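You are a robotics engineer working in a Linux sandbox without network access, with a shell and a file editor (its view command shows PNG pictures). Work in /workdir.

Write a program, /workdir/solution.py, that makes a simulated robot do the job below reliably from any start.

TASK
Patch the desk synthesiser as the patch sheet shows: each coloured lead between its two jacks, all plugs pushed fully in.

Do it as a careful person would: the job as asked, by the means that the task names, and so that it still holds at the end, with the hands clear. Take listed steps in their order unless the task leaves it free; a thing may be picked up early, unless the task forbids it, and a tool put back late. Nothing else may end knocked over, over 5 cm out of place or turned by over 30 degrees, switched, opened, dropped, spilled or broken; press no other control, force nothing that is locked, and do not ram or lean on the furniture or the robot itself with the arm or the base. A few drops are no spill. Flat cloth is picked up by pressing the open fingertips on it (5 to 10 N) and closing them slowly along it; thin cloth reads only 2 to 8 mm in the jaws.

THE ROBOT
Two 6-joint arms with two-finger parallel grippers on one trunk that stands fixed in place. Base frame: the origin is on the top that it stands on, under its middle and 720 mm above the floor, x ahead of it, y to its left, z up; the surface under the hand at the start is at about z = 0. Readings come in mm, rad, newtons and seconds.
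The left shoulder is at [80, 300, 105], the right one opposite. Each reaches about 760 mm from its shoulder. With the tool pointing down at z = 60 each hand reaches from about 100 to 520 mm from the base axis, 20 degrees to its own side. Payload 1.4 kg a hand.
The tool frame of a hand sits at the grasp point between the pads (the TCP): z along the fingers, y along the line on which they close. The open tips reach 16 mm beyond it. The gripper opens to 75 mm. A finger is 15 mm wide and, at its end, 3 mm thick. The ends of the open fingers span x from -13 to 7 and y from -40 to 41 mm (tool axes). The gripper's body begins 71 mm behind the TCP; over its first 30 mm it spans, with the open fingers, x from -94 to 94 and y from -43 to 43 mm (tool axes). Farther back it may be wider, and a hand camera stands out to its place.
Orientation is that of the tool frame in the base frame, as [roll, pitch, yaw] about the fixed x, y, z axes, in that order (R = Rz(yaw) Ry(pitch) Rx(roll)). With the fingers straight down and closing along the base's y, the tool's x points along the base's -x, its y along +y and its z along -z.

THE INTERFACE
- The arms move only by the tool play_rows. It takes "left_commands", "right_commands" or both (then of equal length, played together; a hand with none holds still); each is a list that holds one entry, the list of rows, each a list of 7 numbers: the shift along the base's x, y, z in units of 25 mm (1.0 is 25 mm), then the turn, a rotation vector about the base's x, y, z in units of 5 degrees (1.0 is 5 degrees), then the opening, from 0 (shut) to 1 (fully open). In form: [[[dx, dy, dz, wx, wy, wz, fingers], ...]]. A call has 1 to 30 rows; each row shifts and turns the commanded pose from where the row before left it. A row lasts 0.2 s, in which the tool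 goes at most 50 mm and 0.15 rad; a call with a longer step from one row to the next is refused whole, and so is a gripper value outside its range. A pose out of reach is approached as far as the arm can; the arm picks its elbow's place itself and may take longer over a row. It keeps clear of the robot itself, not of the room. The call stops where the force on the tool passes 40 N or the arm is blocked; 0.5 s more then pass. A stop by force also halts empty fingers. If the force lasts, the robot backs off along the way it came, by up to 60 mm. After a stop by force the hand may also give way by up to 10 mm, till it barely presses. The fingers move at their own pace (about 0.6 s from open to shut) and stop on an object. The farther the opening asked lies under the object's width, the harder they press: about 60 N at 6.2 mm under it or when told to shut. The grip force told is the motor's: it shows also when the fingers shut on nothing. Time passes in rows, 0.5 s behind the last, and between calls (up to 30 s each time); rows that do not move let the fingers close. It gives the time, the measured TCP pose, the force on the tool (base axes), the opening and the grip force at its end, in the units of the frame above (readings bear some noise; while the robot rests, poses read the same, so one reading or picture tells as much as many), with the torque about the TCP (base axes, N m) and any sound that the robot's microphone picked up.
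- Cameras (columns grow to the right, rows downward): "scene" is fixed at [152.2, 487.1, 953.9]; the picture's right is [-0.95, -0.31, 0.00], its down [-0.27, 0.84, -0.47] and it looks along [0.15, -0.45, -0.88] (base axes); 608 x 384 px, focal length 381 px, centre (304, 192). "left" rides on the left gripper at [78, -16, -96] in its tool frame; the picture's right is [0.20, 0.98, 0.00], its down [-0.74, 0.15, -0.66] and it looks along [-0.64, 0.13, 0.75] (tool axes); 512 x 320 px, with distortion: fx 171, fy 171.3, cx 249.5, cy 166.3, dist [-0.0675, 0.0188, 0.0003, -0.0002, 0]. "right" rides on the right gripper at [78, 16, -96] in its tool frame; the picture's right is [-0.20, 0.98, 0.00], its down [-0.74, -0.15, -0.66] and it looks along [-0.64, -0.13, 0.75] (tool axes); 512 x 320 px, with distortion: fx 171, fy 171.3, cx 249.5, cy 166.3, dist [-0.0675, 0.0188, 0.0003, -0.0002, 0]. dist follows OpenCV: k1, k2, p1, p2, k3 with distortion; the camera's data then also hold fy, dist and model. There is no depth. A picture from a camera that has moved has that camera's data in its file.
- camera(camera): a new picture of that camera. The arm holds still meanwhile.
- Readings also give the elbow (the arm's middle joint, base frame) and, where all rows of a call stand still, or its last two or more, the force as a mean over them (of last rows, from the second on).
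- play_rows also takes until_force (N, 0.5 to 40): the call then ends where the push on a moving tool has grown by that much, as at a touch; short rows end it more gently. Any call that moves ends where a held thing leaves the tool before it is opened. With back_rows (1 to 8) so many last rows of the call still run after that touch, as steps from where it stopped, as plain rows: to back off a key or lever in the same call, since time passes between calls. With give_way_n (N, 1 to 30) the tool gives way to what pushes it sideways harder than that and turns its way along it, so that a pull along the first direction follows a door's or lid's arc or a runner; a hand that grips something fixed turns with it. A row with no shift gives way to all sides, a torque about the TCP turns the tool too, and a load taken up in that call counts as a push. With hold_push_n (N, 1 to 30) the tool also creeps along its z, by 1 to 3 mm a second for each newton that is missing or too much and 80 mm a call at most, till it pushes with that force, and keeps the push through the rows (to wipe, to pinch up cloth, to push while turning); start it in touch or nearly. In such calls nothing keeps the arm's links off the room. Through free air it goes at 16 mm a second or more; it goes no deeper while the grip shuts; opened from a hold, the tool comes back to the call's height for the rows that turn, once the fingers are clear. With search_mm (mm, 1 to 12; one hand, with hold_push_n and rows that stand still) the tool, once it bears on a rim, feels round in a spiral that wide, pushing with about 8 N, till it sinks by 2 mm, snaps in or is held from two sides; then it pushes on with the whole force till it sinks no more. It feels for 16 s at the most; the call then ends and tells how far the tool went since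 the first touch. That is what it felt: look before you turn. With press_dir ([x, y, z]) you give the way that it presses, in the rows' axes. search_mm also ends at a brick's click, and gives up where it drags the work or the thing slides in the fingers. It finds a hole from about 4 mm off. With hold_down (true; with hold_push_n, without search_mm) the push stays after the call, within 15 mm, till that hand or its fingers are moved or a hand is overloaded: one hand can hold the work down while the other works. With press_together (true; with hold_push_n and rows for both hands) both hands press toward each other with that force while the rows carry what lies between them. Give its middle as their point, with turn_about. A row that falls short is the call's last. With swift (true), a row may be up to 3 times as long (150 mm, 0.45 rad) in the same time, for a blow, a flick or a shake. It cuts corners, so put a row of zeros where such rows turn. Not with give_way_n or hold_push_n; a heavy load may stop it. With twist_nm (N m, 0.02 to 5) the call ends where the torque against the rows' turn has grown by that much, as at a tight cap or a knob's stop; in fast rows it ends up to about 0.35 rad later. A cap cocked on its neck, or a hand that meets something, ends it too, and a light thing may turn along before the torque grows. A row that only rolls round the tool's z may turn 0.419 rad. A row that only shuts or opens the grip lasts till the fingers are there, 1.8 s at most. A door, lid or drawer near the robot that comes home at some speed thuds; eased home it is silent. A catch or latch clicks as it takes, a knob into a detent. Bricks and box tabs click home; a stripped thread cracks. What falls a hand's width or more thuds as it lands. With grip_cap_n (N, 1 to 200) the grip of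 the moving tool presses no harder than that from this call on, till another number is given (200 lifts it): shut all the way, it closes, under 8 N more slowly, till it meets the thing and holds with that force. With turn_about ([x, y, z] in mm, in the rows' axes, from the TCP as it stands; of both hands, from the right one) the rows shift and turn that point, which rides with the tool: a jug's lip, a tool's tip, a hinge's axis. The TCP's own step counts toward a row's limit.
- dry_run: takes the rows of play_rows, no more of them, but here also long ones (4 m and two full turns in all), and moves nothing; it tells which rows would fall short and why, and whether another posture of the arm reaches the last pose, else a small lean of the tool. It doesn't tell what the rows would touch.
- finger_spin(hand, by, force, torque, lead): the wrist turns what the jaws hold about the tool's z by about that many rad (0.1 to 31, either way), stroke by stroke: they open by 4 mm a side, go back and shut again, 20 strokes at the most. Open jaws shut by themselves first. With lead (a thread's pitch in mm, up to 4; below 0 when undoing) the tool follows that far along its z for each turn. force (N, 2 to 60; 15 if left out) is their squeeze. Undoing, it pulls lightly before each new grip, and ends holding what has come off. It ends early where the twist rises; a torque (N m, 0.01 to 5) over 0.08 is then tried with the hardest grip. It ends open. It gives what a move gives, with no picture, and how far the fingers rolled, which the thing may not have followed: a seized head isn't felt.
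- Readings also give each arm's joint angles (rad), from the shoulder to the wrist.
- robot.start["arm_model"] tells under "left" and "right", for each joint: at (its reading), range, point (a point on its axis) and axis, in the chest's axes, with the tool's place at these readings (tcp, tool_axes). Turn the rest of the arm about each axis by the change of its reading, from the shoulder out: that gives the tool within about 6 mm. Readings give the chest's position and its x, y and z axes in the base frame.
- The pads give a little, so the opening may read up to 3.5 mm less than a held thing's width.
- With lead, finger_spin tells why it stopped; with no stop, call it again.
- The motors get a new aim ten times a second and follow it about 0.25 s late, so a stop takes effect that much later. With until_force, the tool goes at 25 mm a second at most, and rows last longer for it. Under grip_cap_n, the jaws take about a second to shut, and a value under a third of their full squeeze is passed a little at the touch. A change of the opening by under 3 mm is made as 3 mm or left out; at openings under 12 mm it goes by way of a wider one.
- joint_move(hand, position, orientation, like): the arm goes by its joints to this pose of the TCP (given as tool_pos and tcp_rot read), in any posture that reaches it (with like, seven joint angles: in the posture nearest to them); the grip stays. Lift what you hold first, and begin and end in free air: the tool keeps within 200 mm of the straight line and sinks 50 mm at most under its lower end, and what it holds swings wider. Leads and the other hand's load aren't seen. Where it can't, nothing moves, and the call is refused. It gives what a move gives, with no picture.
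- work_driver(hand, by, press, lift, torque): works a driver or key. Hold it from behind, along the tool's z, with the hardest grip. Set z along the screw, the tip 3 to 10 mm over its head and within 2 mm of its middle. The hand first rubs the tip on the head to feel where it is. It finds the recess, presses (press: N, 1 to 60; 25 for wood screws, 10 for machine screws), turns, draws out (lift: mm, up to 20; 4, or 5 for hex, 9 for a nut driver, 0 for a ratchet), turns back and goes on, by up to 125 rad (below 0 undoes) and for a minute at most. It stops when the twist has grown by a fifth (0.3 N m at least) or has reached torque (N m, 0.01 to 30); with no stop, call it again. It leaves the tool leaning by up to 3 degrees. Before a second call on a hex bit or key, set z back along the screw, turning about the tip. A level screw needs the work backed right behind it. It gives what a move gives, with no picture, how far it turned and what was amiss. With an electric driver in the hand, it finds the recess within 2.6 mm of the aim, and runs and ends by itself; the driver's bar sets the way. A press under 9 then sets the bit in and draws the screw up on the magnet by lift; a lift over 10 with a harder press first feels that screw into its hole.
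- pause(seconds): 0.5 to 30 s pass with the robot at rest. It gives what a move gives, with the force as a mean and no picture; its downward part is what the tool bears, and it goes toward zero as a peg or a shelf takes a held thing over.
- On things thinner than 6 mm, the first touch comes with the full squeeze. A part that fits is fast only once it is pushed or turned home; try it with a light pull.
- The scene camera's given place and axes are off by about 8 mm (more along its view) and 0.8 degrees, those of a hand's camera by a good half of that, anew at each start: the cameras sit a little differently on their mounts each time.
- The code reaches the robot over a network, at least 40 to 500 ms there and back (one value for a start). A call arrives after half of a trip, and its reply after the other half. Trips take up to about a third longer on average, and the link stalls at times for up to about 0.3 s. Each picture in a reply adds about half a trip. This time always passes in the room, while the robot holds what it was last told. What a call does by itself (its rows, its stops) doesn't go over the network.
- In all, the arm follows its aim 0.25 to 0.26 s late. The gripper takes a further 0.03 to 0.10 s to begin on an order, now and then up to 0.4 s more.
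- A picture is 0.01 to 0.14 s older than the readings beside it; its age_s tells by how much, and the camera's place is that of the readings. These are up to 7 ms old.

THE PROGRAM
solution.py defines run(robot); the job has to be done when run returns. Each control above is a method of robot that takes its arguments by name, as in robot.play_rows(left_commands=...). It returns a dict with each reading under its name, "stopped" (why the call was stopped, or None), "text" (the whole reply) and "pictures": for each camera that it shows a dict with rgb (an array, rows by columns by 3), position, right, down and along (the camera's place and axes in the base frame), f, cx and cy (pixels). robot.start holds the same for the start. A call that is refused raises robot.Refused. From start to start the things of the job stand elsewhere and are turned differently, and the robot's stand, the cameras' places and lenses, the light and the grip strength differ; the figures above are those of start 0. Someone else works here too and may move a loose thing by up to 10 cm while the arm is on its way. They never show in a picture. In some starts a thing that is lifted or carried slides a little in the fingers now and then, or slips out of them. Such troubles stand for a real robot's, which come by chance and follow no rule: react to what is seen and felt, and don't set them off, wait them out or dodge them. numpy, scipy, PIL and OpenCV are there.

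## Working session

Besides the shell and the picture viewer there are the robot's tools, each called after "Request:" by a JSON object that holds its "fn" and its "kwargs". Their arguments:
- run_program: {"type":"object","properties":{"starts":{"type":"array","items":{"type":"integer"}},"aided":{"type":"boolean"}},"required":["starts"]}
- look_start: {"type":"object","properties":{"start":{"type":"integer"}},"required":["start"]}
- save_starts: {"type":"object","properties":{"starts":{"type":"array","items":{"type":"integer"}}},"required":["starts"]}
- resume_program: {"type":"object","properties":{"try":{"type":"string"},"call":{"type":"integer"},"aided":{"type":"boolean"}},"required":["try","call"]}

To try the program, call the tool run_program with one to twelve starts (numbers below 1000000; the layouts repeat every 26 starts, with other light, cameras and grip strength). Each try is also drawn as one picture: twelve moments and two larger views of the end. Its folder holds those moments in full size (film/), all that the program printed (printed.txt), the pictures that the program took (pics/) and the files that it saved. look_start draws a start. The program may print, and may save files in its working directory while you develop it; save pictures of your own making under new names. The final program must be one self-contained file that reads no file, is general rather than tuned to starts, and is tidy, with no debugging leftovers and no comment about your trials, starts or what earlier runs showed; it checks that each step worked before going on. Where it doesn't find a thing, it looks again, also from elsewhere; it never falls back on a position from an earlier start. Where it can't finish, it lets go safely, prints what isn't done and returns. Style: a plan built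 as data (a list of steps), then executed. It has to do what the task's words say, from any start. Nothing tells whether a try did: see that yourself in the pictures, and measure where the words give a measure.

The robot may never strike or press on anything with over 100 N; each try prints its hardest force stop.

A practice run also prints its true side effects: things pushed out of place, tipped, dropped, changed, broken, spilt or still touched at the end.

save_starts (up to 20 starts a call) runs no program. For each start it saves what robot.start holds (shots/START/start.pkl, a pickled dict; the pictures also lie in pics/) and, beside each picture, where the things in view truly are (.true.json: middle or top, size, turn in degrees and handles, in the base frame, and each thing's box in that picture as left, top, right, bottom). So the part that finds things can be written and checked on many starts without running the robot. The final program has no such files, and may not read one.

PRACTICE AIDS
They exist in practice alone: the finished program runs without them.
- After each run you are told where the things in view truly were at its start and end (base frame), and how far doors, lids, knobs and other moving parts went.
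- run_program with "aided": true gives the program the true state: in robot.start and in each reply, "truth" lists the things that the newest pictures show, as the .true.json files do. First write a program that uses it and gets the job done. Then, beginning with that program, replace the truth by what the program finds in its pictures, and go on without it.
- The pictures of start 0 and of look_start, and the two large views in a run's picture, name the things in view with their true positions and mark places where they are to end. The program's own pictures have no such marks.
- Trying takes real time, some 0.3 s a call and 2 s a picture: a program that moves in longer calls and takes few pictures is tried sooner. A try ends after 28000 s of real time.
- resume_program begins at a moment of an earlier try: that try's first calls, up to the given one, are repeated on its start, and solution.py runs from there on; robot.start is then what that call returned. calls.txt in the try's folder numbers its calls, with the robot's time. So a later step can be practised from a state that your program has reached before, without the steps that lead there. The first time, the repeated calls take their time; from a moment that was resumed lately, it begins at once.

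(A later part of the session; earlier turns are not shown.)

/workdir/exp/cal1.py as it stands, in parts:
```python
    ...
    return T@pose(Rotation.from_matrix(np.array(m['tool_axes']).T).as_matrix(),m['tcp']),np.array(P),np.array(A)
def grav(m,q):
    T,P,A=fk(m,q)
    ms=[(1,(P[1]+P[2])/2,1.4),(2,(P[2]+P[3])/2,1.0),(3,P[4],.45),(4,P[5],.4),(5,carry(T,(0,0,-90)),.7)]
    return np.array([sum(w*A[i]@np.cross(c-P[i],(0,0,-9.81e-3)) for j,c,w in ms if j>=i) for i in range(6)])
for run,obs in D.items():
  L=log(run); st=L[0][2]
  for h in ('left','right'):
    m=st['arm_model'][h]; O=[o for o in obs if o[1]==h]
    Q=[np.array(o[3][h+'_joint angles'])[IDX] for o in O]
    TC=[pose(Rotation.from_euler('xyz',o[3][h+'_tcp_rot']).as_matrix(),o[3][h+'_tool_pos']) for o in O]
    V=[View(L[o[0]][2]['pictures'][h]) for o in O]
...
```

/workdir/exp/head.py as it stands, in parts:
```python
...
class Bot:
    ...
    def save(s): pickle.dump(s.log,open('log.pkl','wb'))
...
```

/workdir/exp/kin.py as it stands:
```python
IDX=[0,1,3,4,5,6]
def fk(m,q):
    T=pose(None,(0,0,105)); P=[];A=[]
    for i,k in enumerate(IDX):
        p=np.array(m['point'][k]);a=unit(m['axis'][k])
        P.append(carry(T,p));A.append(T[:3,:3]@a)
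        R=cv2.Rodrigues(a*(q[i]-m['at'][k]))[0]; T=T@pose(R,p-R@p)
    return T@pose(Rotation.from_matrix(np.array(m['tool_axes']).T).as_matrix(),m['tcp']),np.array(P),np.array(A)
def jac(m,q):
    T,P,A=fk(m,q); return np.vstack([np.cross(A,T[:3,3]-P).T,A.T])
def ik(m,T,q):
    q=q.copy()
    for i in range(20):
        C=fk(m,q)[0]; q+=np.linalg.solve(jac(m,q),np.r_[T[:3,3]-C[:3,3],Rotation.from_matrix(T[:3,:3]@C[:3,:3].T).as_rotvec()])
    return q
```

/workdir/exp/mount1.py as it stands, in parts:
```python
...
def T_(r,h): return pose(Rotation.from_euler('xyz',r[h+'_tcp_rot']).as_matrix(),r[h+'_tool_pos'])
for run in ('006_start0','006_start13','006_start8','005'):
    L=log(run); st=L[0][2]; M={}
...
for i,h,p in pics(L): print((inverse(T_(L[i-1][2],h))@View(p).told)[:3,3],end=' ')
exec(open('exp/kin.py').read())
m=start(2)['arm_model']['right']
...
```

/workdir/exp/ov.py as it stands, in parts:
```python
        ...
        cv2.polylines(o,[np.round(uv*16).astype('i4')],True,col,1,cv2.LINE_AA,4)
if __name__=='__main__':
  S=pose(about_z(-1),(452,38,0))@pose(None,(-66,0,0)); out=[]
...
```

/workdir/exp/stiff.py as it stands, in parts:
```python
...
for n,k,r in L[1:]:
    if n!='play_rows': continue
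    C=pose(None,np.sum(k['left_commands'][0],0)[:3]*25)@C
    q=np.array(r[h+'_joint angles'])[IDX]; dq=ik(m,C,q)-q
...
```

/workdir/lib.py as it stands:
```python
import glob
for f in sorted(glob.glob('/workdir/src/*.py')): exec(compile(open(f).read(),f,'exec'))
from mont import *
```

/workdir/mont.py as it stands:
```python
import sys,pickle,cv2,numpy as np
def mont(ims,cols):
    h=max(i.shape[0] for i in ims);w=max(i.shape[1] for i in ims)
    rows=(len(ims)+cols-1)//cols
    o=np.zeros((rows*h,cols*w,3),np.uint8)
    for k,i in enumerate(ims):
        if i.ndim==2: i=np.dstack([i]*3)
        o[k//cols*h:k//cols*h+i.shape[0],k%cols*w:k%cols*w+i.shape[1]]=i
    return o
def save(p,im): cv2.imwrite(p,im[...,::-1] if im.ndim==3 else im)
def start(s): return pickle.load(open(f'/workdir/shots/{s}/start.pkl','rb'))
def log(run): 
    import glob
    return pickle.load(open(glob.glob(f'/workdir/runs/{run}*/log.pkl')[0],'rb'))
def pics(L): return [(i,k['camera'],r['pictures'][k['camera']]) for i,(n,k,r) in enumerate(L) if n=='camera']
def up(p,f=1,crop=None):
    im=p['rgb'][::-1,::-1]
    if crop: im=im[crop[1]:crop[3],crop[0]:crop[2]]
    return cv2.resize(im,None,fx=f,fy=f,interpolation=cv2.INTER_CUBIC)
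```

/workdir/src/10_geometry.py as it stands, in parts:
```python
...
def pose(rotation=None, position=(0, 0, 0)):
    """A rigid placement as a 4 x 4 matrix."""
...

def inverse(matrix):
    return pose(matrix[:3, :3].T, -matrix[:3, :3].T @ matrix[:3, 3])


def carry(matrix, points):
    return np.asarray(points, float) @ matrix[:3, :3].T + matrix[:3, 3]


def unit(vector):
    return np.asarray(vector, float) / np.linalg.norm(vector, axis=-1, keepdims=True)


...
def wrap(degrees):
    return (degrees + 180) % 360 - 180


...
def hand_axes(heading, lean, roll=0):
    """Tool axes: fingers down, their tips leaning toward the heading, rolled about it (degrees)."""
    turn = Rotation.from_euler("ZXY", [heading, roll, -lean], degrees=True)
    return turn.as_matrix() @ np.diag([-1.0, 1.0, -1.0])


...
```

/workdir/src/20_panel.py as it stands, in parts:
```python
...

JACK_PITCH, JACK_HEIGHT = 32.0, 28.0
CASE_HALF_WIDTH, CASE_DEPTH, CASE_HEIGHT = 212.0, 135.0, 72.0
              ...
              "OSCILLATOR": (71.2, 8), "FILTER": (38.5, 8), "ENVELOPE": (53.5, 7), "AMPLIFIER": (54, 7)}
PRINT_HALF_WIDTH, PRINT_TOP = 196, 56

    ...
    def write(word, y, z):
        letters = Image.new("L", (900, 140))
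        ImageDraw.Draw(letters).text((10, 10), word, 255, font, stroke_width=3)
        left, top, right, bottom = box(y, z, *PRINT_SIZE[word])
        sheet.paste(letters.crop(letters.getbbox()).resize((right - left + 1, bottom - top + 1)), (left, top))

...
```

```bash
cd /workdir && python3 -c "
from lib import *
ims=[]
for s in (0,1,2,5):
    st=start(s)
    ims+= [cv2.resize(st['pictures']['scene']['rgb'],(512,320)), up(st['pictures']['left']), up(st['pictures']['right'])]
save('tmp/a.png',mont(ims,3))
L=log('009')
save('tmp/b.png',mont([up(p,1) for i,h,p in pics(L)],3))
print([(i,h) for i,h,p in pics(L)])
import json
print(open('shots/0/pics/000_scene.true.json').read()[:3000])
"; cat runs/009_start2/printed.txt | cut -c1-260
```

```text
[(3, 'left'), (5, 'left'), (7, 'left'), (9, 'left'), (15, 'left'), (21, 'left'), (30, 'left')]
{"time_s": 0.0, "things": [{"name": "red patch lead", "centre": [404.0, 390.0, 3.0], "corners": [[319.0, 406.0, 2.0], [491.0, 338.0, 6.0], [504.0, 376.0, 6.0], [331.0, 433.0, 2.0]], "top_z": 6.0, "box": [183, 284, 249, 345]}, {"name": "red plug", "centre": [526.0, 368.0, 6.0], "size": [12.0, 12.0, 51.0], "yaw": -109.0, "tilt": 90, "foot_top_z": [0.0, 12.0], "box": [169, 285, 184, 298]}, {"name": "red plug", "centre": [513.0, 330.0, 6.0], "size": [12.0, 12.0, 51.0], "yaw": -109.0, "tilt": 90, "foot_top_z": [0.0, 12.0], "box": [183, 277, 196, 285]}, {"name": "yellow patch lead", "centre": [208.0, -318.0, 3.0], "corners": [[125.0, -321.0, 2.0], [131.0, -351.0, 2.0], [309.0, -316.0, 6.0], [300.0, -277.0, 6.0]], "top_z": 6.0, "box": [336, 107, 395, 123]}, {"name": "yellow plug", "centre": [323.0, -272.0, 6.0], "size": [12.0, 12.0, 51.0], "yaw": -77.0, "tilt": 90, "foot_top_z": [0.0, 12.0], "box": [319, 115, 336, 119]}, {"name": "yellow plug",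 "centre": [332.0, -311.0, 6.0], "size": [12.0, 12.0, 51.0], "yaw": -77.0, "tilt": 90, "foot_top_z": [0.0, 12.0], "box": [320, 105, 336, 109]}, {"name": "blue patch lead", "centre": [254.0, 314.0, 3.0], "corners": [[170.0, 325.0, 2.0], [342.0, 264.0, 6.0], [354.0, 302.0, 6.0], [180.0, 356.0, 2.0]], "top_z": 6.0, "box": [251, 275, 320, 333]}, {"name": "blue plug", "centre": [377.0, 295.0, 6.0], "size": [12.0, 12.0, 51.0], "yaw": -108.0, "tilt": 90, "foot_top_z": [0.0, 12.0], "box": [236, 276, 252, 288]}, {"name": "blue plug", "centre": [364.0, 257.0, 6.0], "size": [12.0, 12.0, 51.0], "yaw": -108.0, "tilt": 90, "foot_top_z": [0.0, 12.0], "box": [246, 263, 262, 275]}, {"name": "green patch lead", "centre": [388.0, -374.0, 3.0], "corners": [[308.0, -403.0, 2.0], [322.0, -428.0, 2.0], [483.0, -340.0, 6.0], [462.0, -305.0, 6.0]], "top_z": 6.0, "box": [287, 81, 344, 99]}, {"name": "green plug", "centre": [483.0, -293.0, 6.0], "size": [12.0, 12.0, 51.0], "yaw": -59.0, "tilt": 90, "foot_top_z": [0.0, 12.0], "box": [274, 97, 290, 102]}, {"name": "green plug", "centre": [503.0, -327.0, 6.0], "size": [12.0, 12.0, 51.0], "yaw": -59.0, "tilt": 90, "foot_top_z": [0.0, 12.0], "box": [272, 88, 287, 93]}, {"name": "orange patch lead", "centre": [345.0, -401.0, 4.0], "corners": [[264.0, -410.0, 2.0], [427.0, -433.0, 6.0], [451.0, -401.0, 6.0], [266.0, -379.0, 2.0]], "top_z": 6.0, "box": [305, 75, 358, 98]}, {"name": "orange plug", "centre": [469.0, -415.0, 6.0], "size": [12.0, 12.0, 51.0], "yaw": -127.0, "tilt": 90, "foot_top_z": [0.0, 12.0]}, {"name": "orange plug", "centre": [446.0, -447.0, 6.0], "size": [12.0, 12.0, 51.0], "yaw": -127.0, "tilt": 90, "foot_top_z": [0.0, 12.0]}, {"name": "diffuser block", "centre": [400.0, 523.0, 53.0], "size": [38.0, 38.0, 105.0], "yaw": -90.0, "tilt": 0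, "foot_top_z": [0.0, 105.0], "box": [170, 360, 207, 384]}]}
1 left t 1.7 cmd [313. 315.  60.] err [1.9 0.6 1. ] rerr [ 0.2 -0.   0.1] F [2.4, -0.3, 0.4] op 29.7 0.1 stop None dt 1.5
2 left t 3.8 cmd [312. 314.   9.] err [1.4 0.6 3.1] rerr [ 0.2  0.1 -0.1] F [-2.1, 0.1, 5.9] op 29.7 0.1 stop None dt 1.6
4 left t 5.5 cmd [312. 314.   9.] err [ 1.  -0.8  2.7] rerr [-0.3 -0.  -0.3] F [0.3, 0.0, 2.1] op 10.6 57.7 stop None dt 1.7
6 left t 7.1 cmd [313.  313.2  71.7] err [-1.1  0.  -2.9] rerr [-0.   0.4 -0.2] F [-1.6, 0.6, -1.3] op 10.6 58.6 stop None dt 2.4
8 left t 9.5 cmd [330. 120.  50.] err [-1.6  1.7 -1.5] rerr [ 0.   0.1 -0.3] F [-2.5, 2.6, -1.5] op 10.6 58.3 stop None dt 4.6
10 t 10.9 d [ 22.4   2.5 -11.3] {} pos [349.9, 124.2, 37.3] rot [  0.5 -27.7   0.7] F [-1.6, -0.1, -0.7] op 10.6 ([354.0, 118.0, 30.0], -91.0, 89) []
11 t 12.1 d [ 1.4  0.5 -0.3] {} pos [351.1, 124.1, 36.5] rot [  0.5 -27.8   0.7] F [-1.1, -0.3, -0.6] op 10.6 ([355.0, 118.0, 29.0], -91.0, 89) []
12 t 13.2 d [0.4 0.5 0.7] {} pos [352.2, 124.3, 37.2] rot [  0.4 -27.9   0.8] F [-1.2, 0.2, -0.6] op 10.6 ([356.0, 118.0, 30.0], -91.0, 89) []
13 t 14.3 d [-0.6  0.5 -0.3] {} pos [352.2, 124.3, 37.3] rot [  0.4 -27.9   0.8] F [0.2, 0.6, -0.6] op 10.6 ([356.0, 118.0, 30.0], -91.0, 89) []
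14 t 15.3 d [-0.6  0.5 -0.3] {} pos [352.2, 124.3, 37.3] rot [  0.4 -27.9   0.8] F [0.0, 0.0, -0.2] op 10.6 ([356.0, 118.0, 30.0], -91.0, 89) []
16 t 16.5 d [2 0 0] {} pos [353.5, 125.5, 37.4] rot [  0.4 -27.9   0.8] F [-0.2, 0.0, -0.1] op 10.6 ([357.0, 119.0, 30.0], -91.0, 89) []
17 t 17.4 d [2 0 0] {} pos [355.5, 125.2, 37.6] rot [  0.4 -27.9   0.8] F [-1.1, 1.3, -0.2] op 10.6 ([359.0, 119.0, 30.0], -91.0, 90) []
18 t 18.3 d [2 0 0] {} pos [356.9, 125.5, 37.4] rot [  0.4 -27.9   0.8] F [-2.1, 0.6, -1.1] op 10.6 ([361.0, 119.0, 30.0], -91.0, 90) []
19 t 19.2 d [2 0 0] {} pos [357.8, 125.2, 37.6] rot [  0.4 -27.8   0.8] F [-3.9, 1.2, 0.5] op 10.6 ([362.0, 119.0, 30.0], -91.0, 89) []
20 t 20.1 d [2 0 0] {} pos [358.0, 125.3, 37.9] rot [  0.4 -27.4   0.6] F [-2.8, 1.6, 1.7] op 10.6 ([362.0, 119.0, 30.0], -91.0, 89) []
F 2 s 0.0 22 t 21.5 d [13.2 -2.9  5.7] {} pos [359.9, 125.3, 38.0] rot [  0.4 -27.6   0.8] F [-5.5, 0.5, -0.5] op 10.6 ([363.0, 119.0, 30.0], -91.0, 89) []
F 4 s 1.3 23 t 22.6 d [13.4 -2.7  6.4] {} pos [361.6, 125.0, 38.2] rot [  0.3 -27.6   0.6] F [-6.0, 1.4, 0.5] op 10.6 ([365.0, 119.0, 30.0], -92.0, 89) []
F 6 s 3.6 24 t 23.8 d [14.2 -2.4  7. ] {} pos [365.3, 124.5, 38.1] rot [  0.2 -28.    0.9] F [-6.8, -0.5, 1.4] op 10.6 ([368.0, 119.0, 30.0], -91.0, 89) []
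F 8 s 7.2 25 t 24.9 d [15.5 -2.   7.7] {} pos [367.0, 124.3, 38.5] rot [  0.4 -27.7   0.7] F [-12.7, 1.2, 1.9] op 10.6 ([369.0, 119.0, 30.0], -92.0, 89) []
F 10 s 9.4 26 t 26.1 d [13.6 -1.7  8.3] {} pos [367.5, 124.4, 38.8] rot [  0.2 -27.6   0.7] F [-13.3, 2.1, -0.4] op 10.6 ([370.0, 119.0, 31.0], -92.0, 89) []
F 12 s 9.6 27 t 27.2 d [11.3 -1.5  8.7] {} pos [372.2, 124.0, 38.6] rot [  0.2 -28.    0.9] F [-12.4, -1.2, 3.3] op 10.6 ([374.0, 119.0, 30.0], -92.0, 89) ['heard: snap']
F 14 s 14.6 28 t 28.3 d [16.  -0.9  9.6] {} pos [372.9, 123.8, 39.2] rot [  0.4 -27.3   0.9] F [-15.4, -1.3, 2.6] op 10.6 ([374.0, 119.0, 31.0], -92.0, 88) []
F 16 s 14.7 29 t 29.5 d [10.5 -0.8  9.8] {} pos [373.3, 123.6, 39.3] rot [  0.4 -27.3   1. ] F [-23.8, 3.3, 0.0] op 10.6 ([374.0, 119.0, 31.0], -92.0, 88) []
[([452.0, 38.0, 36.0], -91.0)]
```

View /workdir/tmp/a.png

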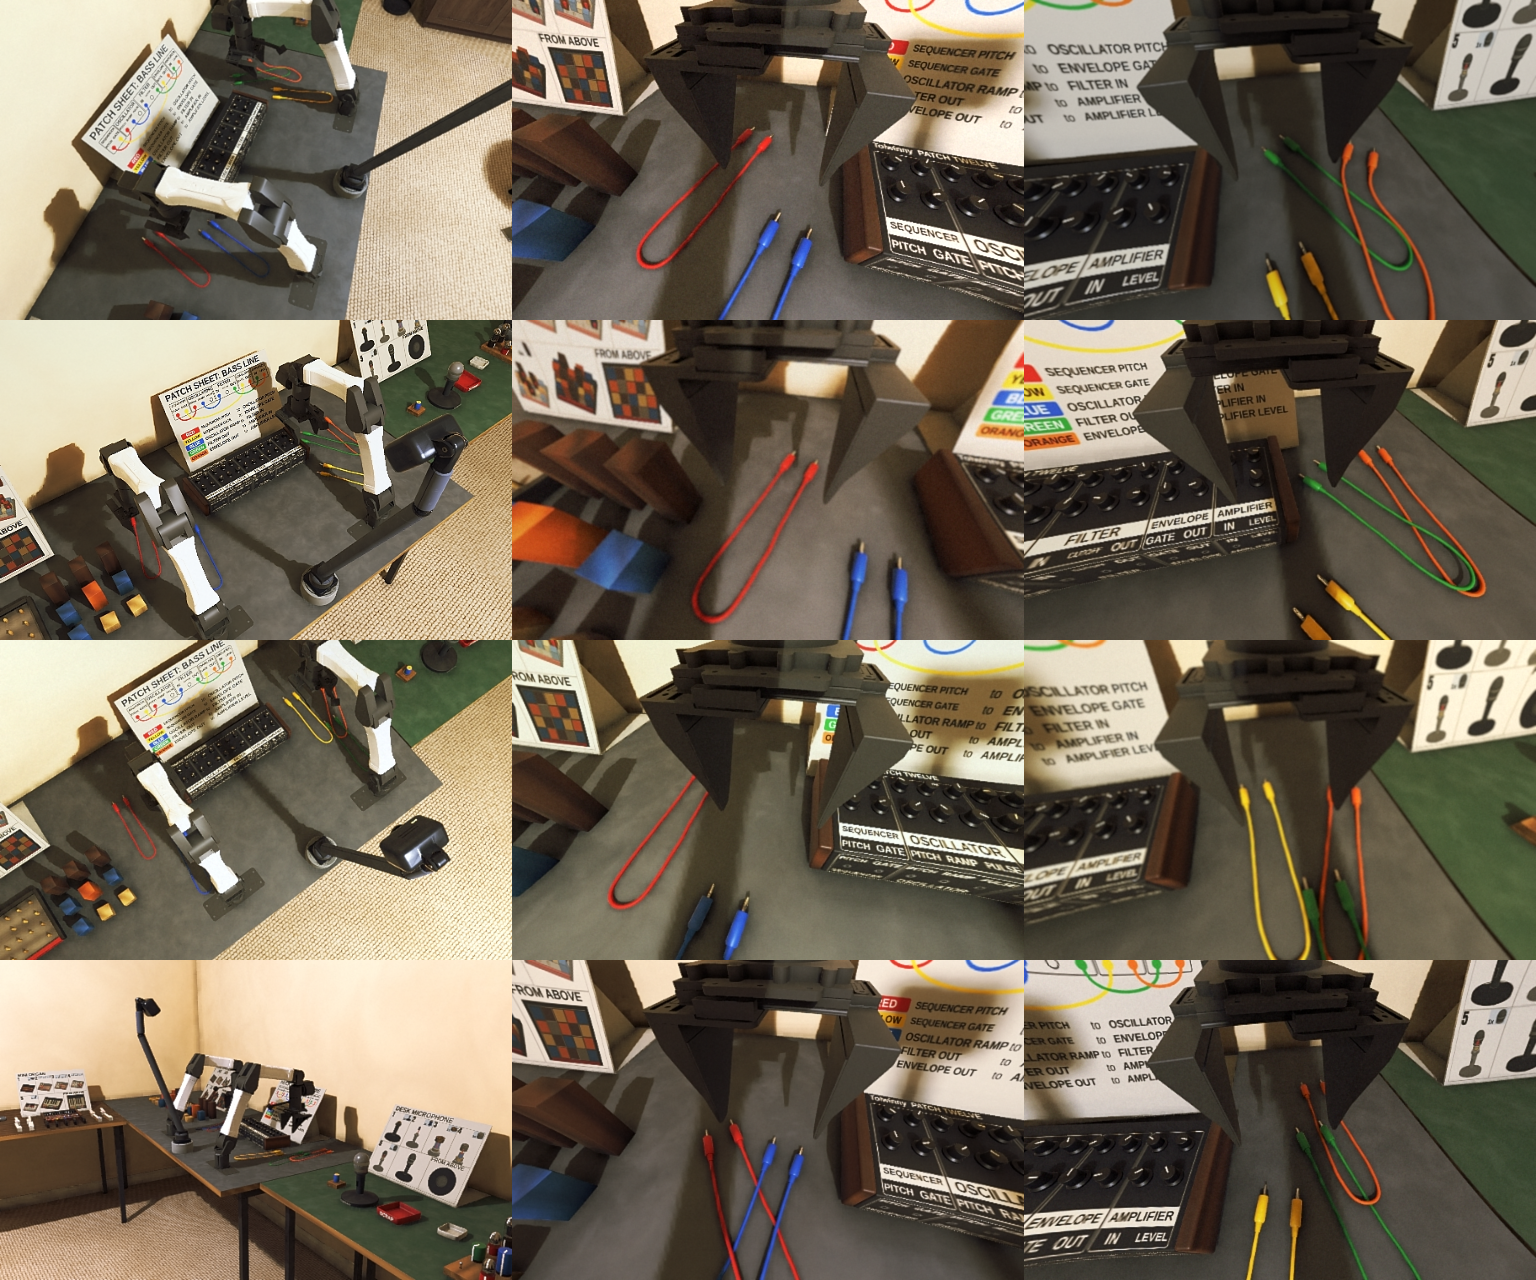

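View /workdir/tmp/b.png

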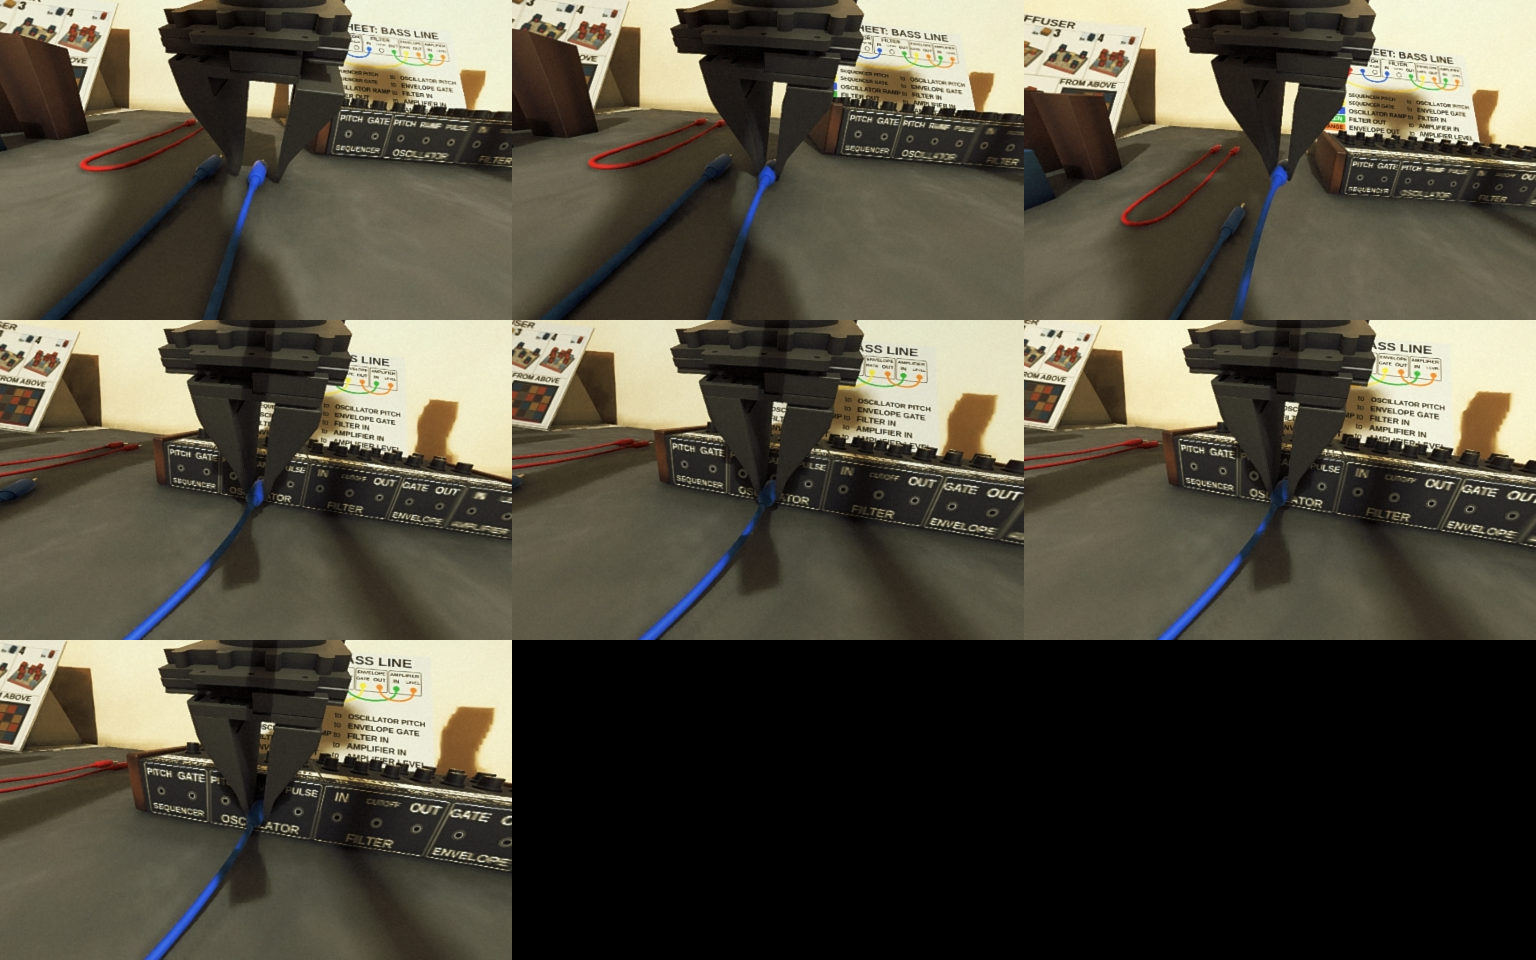

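```bash
cd /workdir && cat > exp/hyst.py <<'E'
import sys; sys.path.insert(0,'/workdir')
from lib import *
np.set_printoptions(linewidth=200,suppress=True,precision=2)
exec(open('exp/kin.py').read())
src=open('exp/cal1.py').read(); exec(src[src.index('def grav'):src.index('for run,obs')])
def T_(r,h): return pose(Rotation.from_euler('xyz',r[h+'_tcp_rot']).as_matrix(),r[h+'_tool_pos'])
for run in ('006_start0','006_start13','006_start8','005'):
  L=log(run); st=L[0][2]
  for h in ('left','right'):
    m=st['arm_model'][h]; C=T_(st,h); qc=np.array(st[h+'_joint angles'])[IDX]; rows=[]
    for n,k,r in L[1:]:
        if n!='play_rows' or h+'_commands' not in k: continue
        if r['stopped'] or 'reach' in r['text']: break
        q0=qc
        for row in k[h+'_commands'][0]:
            C=pose(cv2.Rodrigues(np.radians(np.array(row[3:6],float)*5))[0]@C[:3,:3],C[:3,3]+25*np.array(row[:3]))
            q1=ik(m,C,qc)
            if np.abs(q1-qc).max()>1e-5: d=q1-qc
            qc=q1
        q=np.array(r[h+'_joint angles'])[IDX]; q=ik(m,T_(r,h),q)
        if np.abs(qc-q0).max()>1e-4: rows.append((qc-q,np.sign(d),grav(m,q)))
    if len(rows)<5: continue
    E,S,G=map(np.array,zip(*rows)); out=[]
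    for j in range(6):
        A=np.c_[np.ones(len(E)),S[:,j],G[:,j]-G[:,j].mean()]; x=np.linalg.lstsq(A,E[:,j]*1000,rcond=1e-3)[0]
        out.append('%5.1f %4.1f %5.1f (%3.1f)'%(*x,(A@x-E[:,j]*1000).std()))
    print(run,h,len(E),' | '.join(out))
print(st['arm_model']['left'])
E
python3 exp/hyst.py
```

```text
006_start0 left 17   1.4  4.5   0.0 (5.5) |   0.1  2.8  -0.7 (3.9) |   2.4  3.4   6.3 (7.3) |  -4.3  4.8  -7.3 (6.4) |   0.9  4.5  -3.7 (4.9) |   2.8  6.6   3.4 (5.7)
006_start0 right 17  -1.5  4.7   0.0 (3.9) |   3.1  4.0  -0.1 (4.6) |  -5.7  4.7  -3.2 (5.4) |   1.7  1.4  -4.9 (3.9) |  -0.2  5.7   4.5 (3.7) |  -1.3  5.7  54.8 (5.8)
006_start13 left 9  -2.0  3.5   0.0 (2.1) |   3.0  5.6   0.2 (2.8) |  -6.0  9.5   2.6 (4.4) |   3.5  6.8   2.7 (2.7) |  -0.9  3.3  -7.1 (1.7) |  -0.2  5.5  28.5 (2.4)
006_start13 right 9   2.3  1.2   0.0 (3.2) |   2.7  7.8   0.1 (2.1) |  -4.2  8.6   4.5 (3.1) |   0.2  4.3 -10.1 (4.5) |   3.9  2.4  -3.8 (3.5) |   0.8  2.0  24.4 (4.5)
006_start8 left 17   0.7  3.4   0.0 (4.8) |   0.5  5.4   0.5 (5.1) |  -1.2  4.7  -3.7 (7.1) |  -0.8  8.5   7.6 (7.0) |   1.4  3.4  -9.9 (3.6) |  -1.6  4.2 -33.6 (5.7)
005 left 13   1.0  2.3   0.0 (2.2) |   1.5  5.9   0.0 (2.8) |  -1.3  6.1   1.0 (4.2) |   1.7  4.8   4.5 (3.9) |   1.9  2.8 -27.4 (3.5) |   0.7  4.8  -0.0 (2.6)
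{'at': [0.00663, 0.44977, 0.0, 1.3371, 1.39434, 1.56608, 0.00785], 'range': [[-2.58309, 3.01942], [-1.53589, 2.05949], [0.0, 0.0], [0.03491, 3.05433], [-1.53589, 1.53589], [0.03491, 3.10669], [-2.05949, 2.05949]], 'point': [[60.0, 300.0, -40.9], [80.0, 299.8, 0.0], [80.0, 299.8, 0.0], [194.8, 299.1, 237.8], [446.9, 297.4, 243.8], [483.5, 297.2, 168.3], [442.6, 297.3, 134.6]], 'axis': [[0.0, 0.0, -1.0], [0.0067, 1.0, 0.0], [0.0, 0.0, 0.0], [0.0067, 1.0, 0.0], [0.0067, 1.0, 0.0], [0.9992, -0.0067, -0.0397], [0.0397, 0.0044, 0.9992]], 'slides': [False, False, False, False, False, False, False], 'tcp': [393.4, 296.6, 5.5], 'tool_axes': [[-0.9992, -0.0011, 0.0397], [-0.0013, 1.0, -0.0043], [-0.0397, -0.0044, -0.9992]]}
```

```bash
cd /workdir && cat > exp/layouts.py <<'E'
import sys; sys.path.insert(0,'/workdir')
from lib import *
import json,glob
def things(s):
    T={}
    for f in glob.glob(f'/workdir/shots/{s}/pics/*.true.json'):
        for t in json.load(open(f))['things']: T[(t['name'],tuple(t.get('centre',t.get('top',[0]))))]=t
    return list(T.values())
if __name__=='__main__':
  ims=[]
  col={'red':(255,0,0),'yellow':(200,200,0),'blue':(0,0,255),'green':(0,160,0),'orange':(255,128,0)}
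  names=set()
  for s in range(26):
    im=np.full((230,380,3),255,np.uint8)
    P=lambda x,y:(int(190-y*.3),int(225-x*.3))
    for t in things(s):
        names.add(t['name'])
        c=t['centre'];n=t['name']
        if 'plug' in n:
            a=np.radians(t['yaw']+90);d=np.array([np.cos(a),np.sin(a)])*25
            cv2.line(im,P(*(c[:2]-d)),P(*(c[:2]+d*.5)),col[n.split()[0]],3)
        elif 'lead' in n: cv2.polylines(im,[np.array([P(*p[:2]) for p in t['corners']])],True,col[n.split()[0]],1)
        elif 'size' in t:
            a=np.radians(t['yaw']);u=np.array([np.cos(a),np.sin(a)])*t['size'][0]/2;v=np.array([-np.sin(a),np.cos(a)])*t['size'][1]/2
            cv2.polylines(im,[np.array([P(*(c[:2]+i*u+j*v)) for i,j in((1,1),(1,-1),(-1,-1),(-1,1))])],True,(0,0,0),1)
        if s in(1,2) and 'sheet' in n: print(t)
    cv2.circle(im,P(80,300),10,(0,0,0));cv2.circle(im,P(80,-300),10,(0,0,0));cv2.putText(im,str(s),(5,220),0,.6,(0,0,0))
    ims.append(im)
  save('tmp/a.png',mont(ims,4)); print(names)
E
python3 exp/layouts.py
```

```text
{'orange patch lead', 'diffuser block', 'red patch lead', 'red plug', 'green plug', 'blue patch lead', 'orange plug', 'green patch lead', 'yellow plug', 'desk synthesiser', 'new capsule', 'yellow patch lead', 'blue plug'}
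```

View /workdir/tmp/a.png

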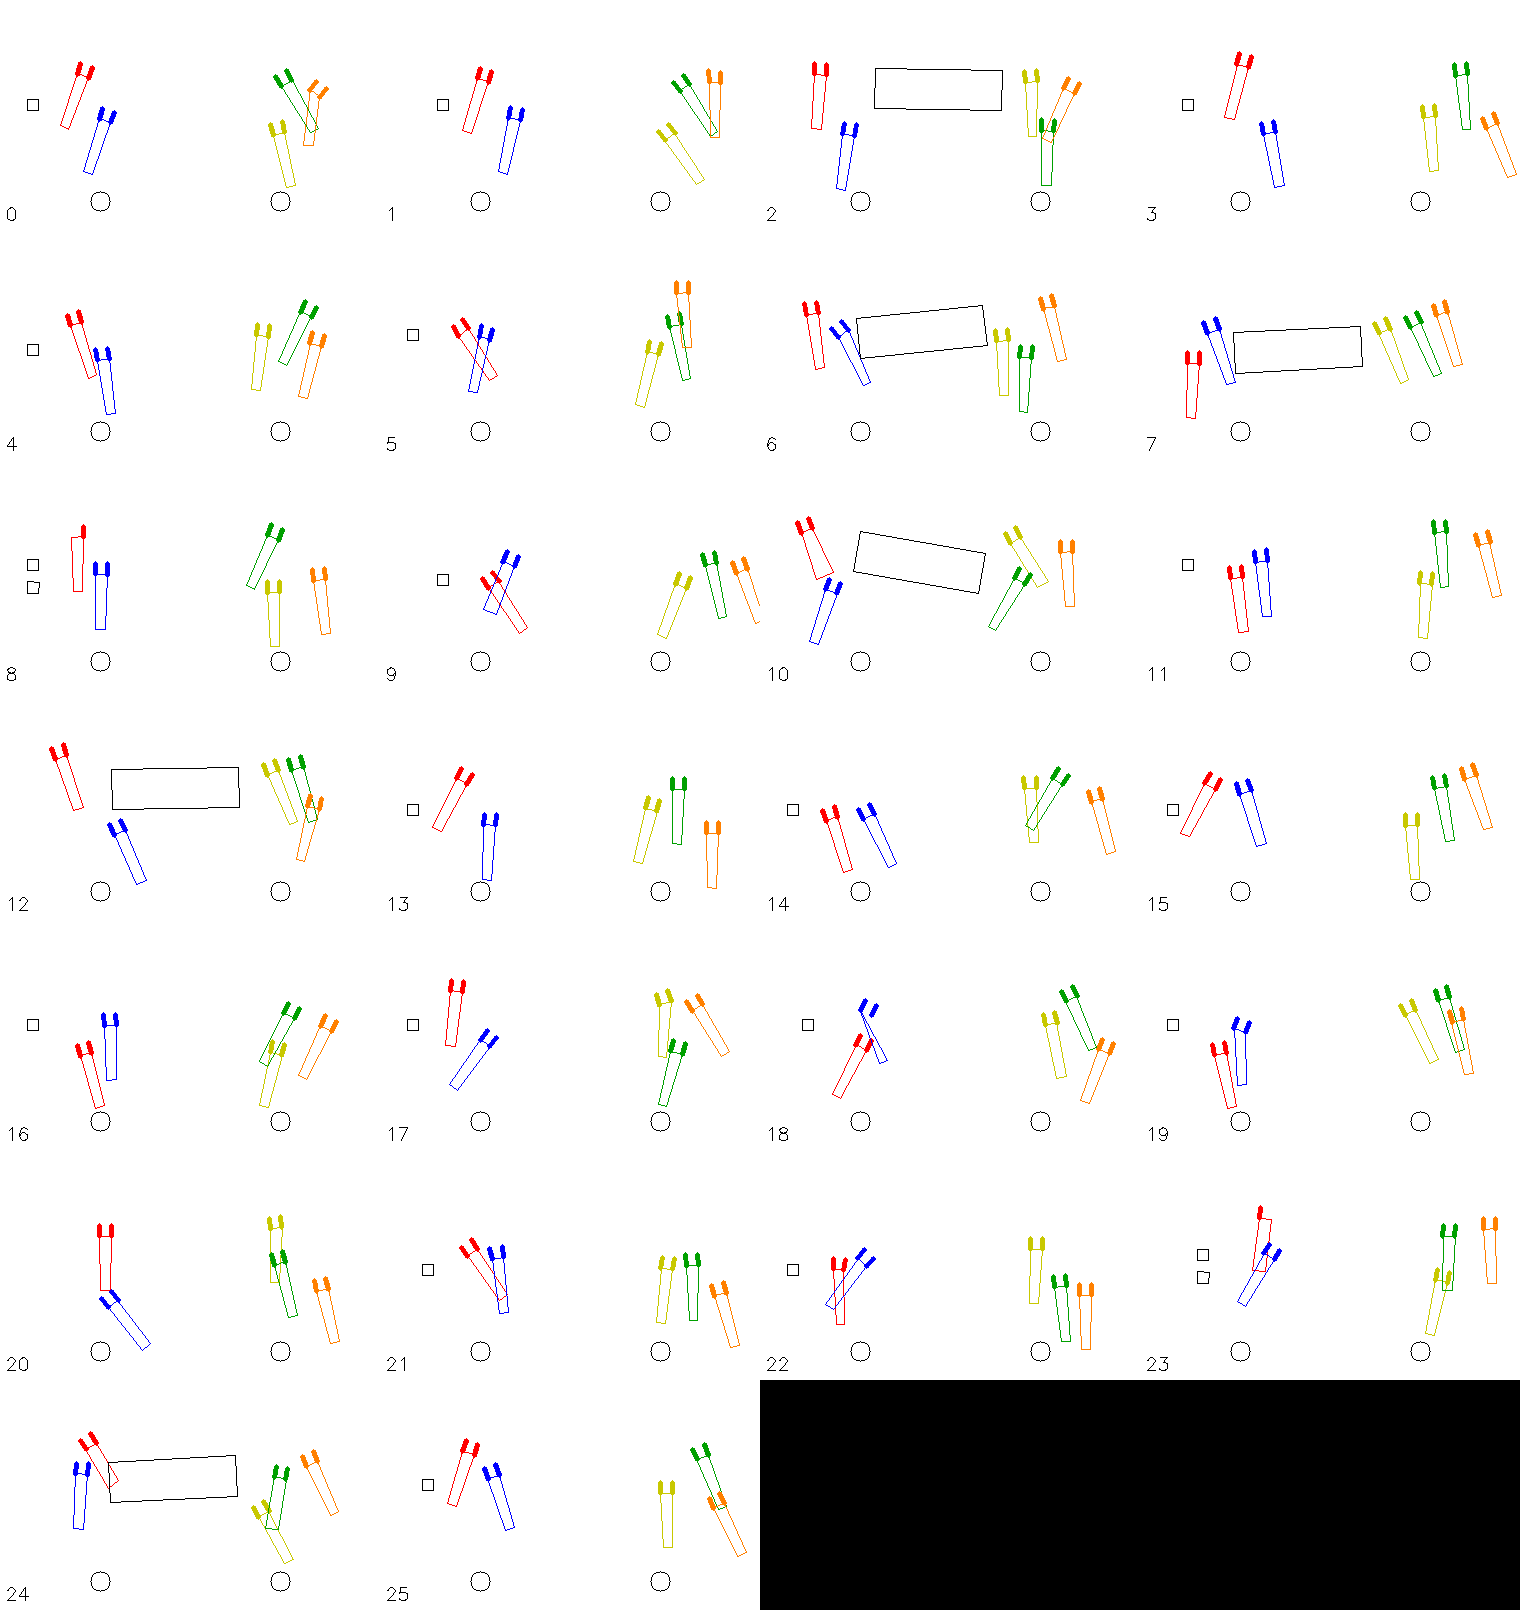

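```bash
cd /workdir && sed -i 's/JACK_PITCH, JACK_HEIGHT = 32.0, 28.0/JACK_PITCH, JACK_HEIGHT = 32.0, 30.0/; s/PRINT_HALF_WIDTH, PRINT_TOP = 196, 56/PRINT_HALF_WIDTH, PRINT_TOP = 196, 58/' src/20_panel.py && cat > src/50_chain.py <<'E'
# ---------------------------------------------------------------- an arm's joints

JOINT_STIFFNESS = np.array([80e3, 80e3, 80e3, 10e3, 10e3, 10e3])  # N mm per rad


class Chain:
    """The kinematics of one arm."""

    def __init__(self, model, chest):
        self.used = [index for index, (low, high) in enumerate(model["range"]) if high > low]
        self.rest = np.array(model["at"])[self.used]
        self.limits = np.array(model["range"])[self.used].T
        self.points = carry(chest, np.array(model["point"])[self.used])
        self.axes = unit(np.array(model["axis"])[self.used]) @ chest[:3, :3].T
        self.tool = chest @ pose(Rotation.from_matrix(np.array(model["tool_axes"]).T).as_matrix(), model["tcp"])

    def place(self, joints):
        """The tool's pose, and a point and the direction of each joint's axis."""
        link, points, axes = np.eye(4), [], []
        for point, axis, angle in zip(self.points, self.axes, joints - self.rest):
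            points.append(carry(link, point))
            axes.append(link[:3, :3] @ axis)
            turn = cv2.Rodrigues(axis * angle)[0]
            link = link @ pose(turn, point - turn @ point)
        return link @ self.tool, np.array(points), np.array(axes)

    def forward(self, joints):
        return self.place(joints)[0]

    def torques(self, joints, force, at):
        """The joint torques that go with a force through a point (base frame)."""
        _, points, axes = self.place(joints)
        return np.sum(axes * np.cross(at - points, force), 1)

    def weight(self, joints):
        """Roughly the torque (N m) that the links' weight puts on each joint."""
        tool, points, axes = self.place(joints)
        centres = np.array([points[0], (points[1] + points[2]) / 2, (points[2] + points[3]) / 2,
                            points[4], points[5], carry(tool, (0, 0, -90))])
        masses = np.triu(np.tile([0, 1.4, 1.0, 0.45, 0.4, 0.7], (6, 1)))
        levers = masses @ centres - masses.sum(1)[:, None] * points
        return np.sum(axes * np.cross(levers, (0, 0, -9.81e-3)), 1)

    def solve(self, goal, joints):
        """The joint angles near the given ones that reach the goal, or None."""
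        joints = np.array(joints)
        for _ in range(30):
            tool, points, axes = self.place(joints)
            error = np.r_[goal[:3, 3] - tool[:3, 3], 200 * turn_between(tool, goal)]
            if np.abs(error).max() < 0.02:
                return joints
            jacobian = np.vstack([np.cross(axes, tool[:3, 3] - points).T, 200 * axes.T])
            step = np.linalg.solve(jacobian.T @ jacobian + 4 * np.eye(6), jacobian.T @ error)
            joints += step / max(1, np.abs(step).max() / 0.4)
        return None

    def room(self, joints):
        """How far (rad) a posture is from the joints' limits and from a stretched elbow."""
        if joints is None:
            return -1.0
        return min((joints - self.limits[0]).min(), (self.limits[1] - joints).min(), (joints[2] - 0.45) / 2)
E
python3 - <<'E'
import re
p='/workdir/src/10_geometry.py'; s=open(p).read()
s=s.replace('''def inverse(matrix):''','''def turn_between(first, second):
    """The rotation vector, in the outer frame, that turns one placement into the other."""
    return cv2.Rodrigues(second[:3, :3] @ first[:3, :3].T)[0].ravel()


def inverse(matrix):''')
open(p,'w').write(s)
E
cat > exp/reach.py <<'E'
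import sys; sys.path.insert(0,'/workdir')
from lib import *
st=start(2); ch=Chain(st['arm_model']['right'],pose(None,st['chest position']))
def room(x,y,z,head,lean,roll=0):
    T=pose(hand_axes(head,lean,roll),(x,y,z)); w=carry(T,(0,0,-130))-ch.points[0]
    az=np.arctan2(w[1],w[0]); q0=ch.rest.copy(); q0[0]=-az; q0[5]=np.radians(wrap(-head+np.degrees(az)))
    return ch.room(ch.solve(T,q0))
for z,head,lean in ((16,0,28),(90,0,28),(16,-80,28),(16,80,28),(90,80,28),(130,0,5)):
  print('z',z,'head',head,'lean',lean)
  for x in range(600,120,-40):
    print('%4d '%x+''.join((lambda r:'.' if r<0.05 else str(min(9,int(r*10))))(room(x,y,z,head,lean)) for y in range(300,-701,-25)))
print('     y=300..-700 step 25')
E
python3 exp/reach.py > tmp/r.txt; python3 -c "
L=open('/workdir/tmp/r.txt').read().split('\n')
for k in (0,3):
  for i in range(13): print('   '.join(L[(k+j)*13+i].ljust(46) for j in range(3)))
"
```

```text
z 16 head 0 lean 28                              z 90 head 0 lean 28                              z 16 head -80 lean 28                         
 600 ................01222333333322210........    600 ....................011111110............    600 .........................................
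 560 .............01233344444444444333210.....    560 ................12223333333332221........    560 ......................11122222111........
 520 ...........122344455555565555554443221...    520 .............12233444444444444433221.....    520 ...................112333344433333221....
 480 .........0123445556666677766666555443210.    480 ...........122344455555666555554443321...    480 .................11233445555555544433210.
 440 ........123445566677777777777776665544321    440 ..........12344555666666666666655544321..    440 .................112234456666666555544322
 400 .......1234556667778888888888877776655432    400 ........023345556667777777777766655543320    400 ..................11233456777777666655443
 360 ......12345566778888777666777888877665543    360 ........233455667777888888888777766554332    360 ...................1123456788888777666554
 320 ......23455667788776655555556677887766554    320 .......1234556677777888777888777776655433    320 ....................123456777788888776655
 280 .....123456677887665544444445566788776654    280 ......12345566667777777666777777766665543    280 .....................12346666667788877765
 240 .....234556778876654433333334456678877655    240 ......12344555666666666666666666666555443    240 ......................1245545555667888776
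 200 ....0234566778876544332222233445678877665    200 ......12344455555555555555555555555554443    200 .......................134333444556788876
 160 ....1234566677766543322222223345667776665    160 ......12334444444444333333333444444444433    160 ........................23333333455678877
z 16 head 80 lean 28                             z 90 head 80 lean 28                             z 130 head 0 lean 5                           
 600 .........................................    600 .........................................    600 .........................................
 560 ................11122222111..............    560 .........................................    560 .........................................
 520 ............122333334443333211...........    520 ..............011222221110...............    520 .........................................
 480 .........01233444555555554433211.........    480 ...........01223334433322110.............    480 .........................................
 440 .......0123445555666666654432211.........    440 .........122334445544433322110...........    440 ...................00111111100...........
 400 ......1234455666677777765433211..........    400 .......012344555565554443322110..........    400 ................01111122222111110........
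 360 .....1234556667778888876543211...........    360 ......123345556666655544332211...........    360 ..............011122222222222221110......
 320 ....1334556677888887777654321............    320 .....123445566677666554433221............    320 ............0111222222222222222221110....
 280 ...1234556777888776666664321.............    280 ....123445666777776655433221.............    280 ...........011222222222222222222222110...
 240 ..0234556778887665555455421..............    240 ....23445667778777655433221..............    240 ..........01122222222222222222222222110..
 200 ..134456677887655444333431...............    200 ...12345566778877665433211...............    200 .........0111222222222111112222222221110.
 160 ..23455677887655433333332................    160 ...234456677888776654320.................    160 .........0112222221111111111111222222110.
```

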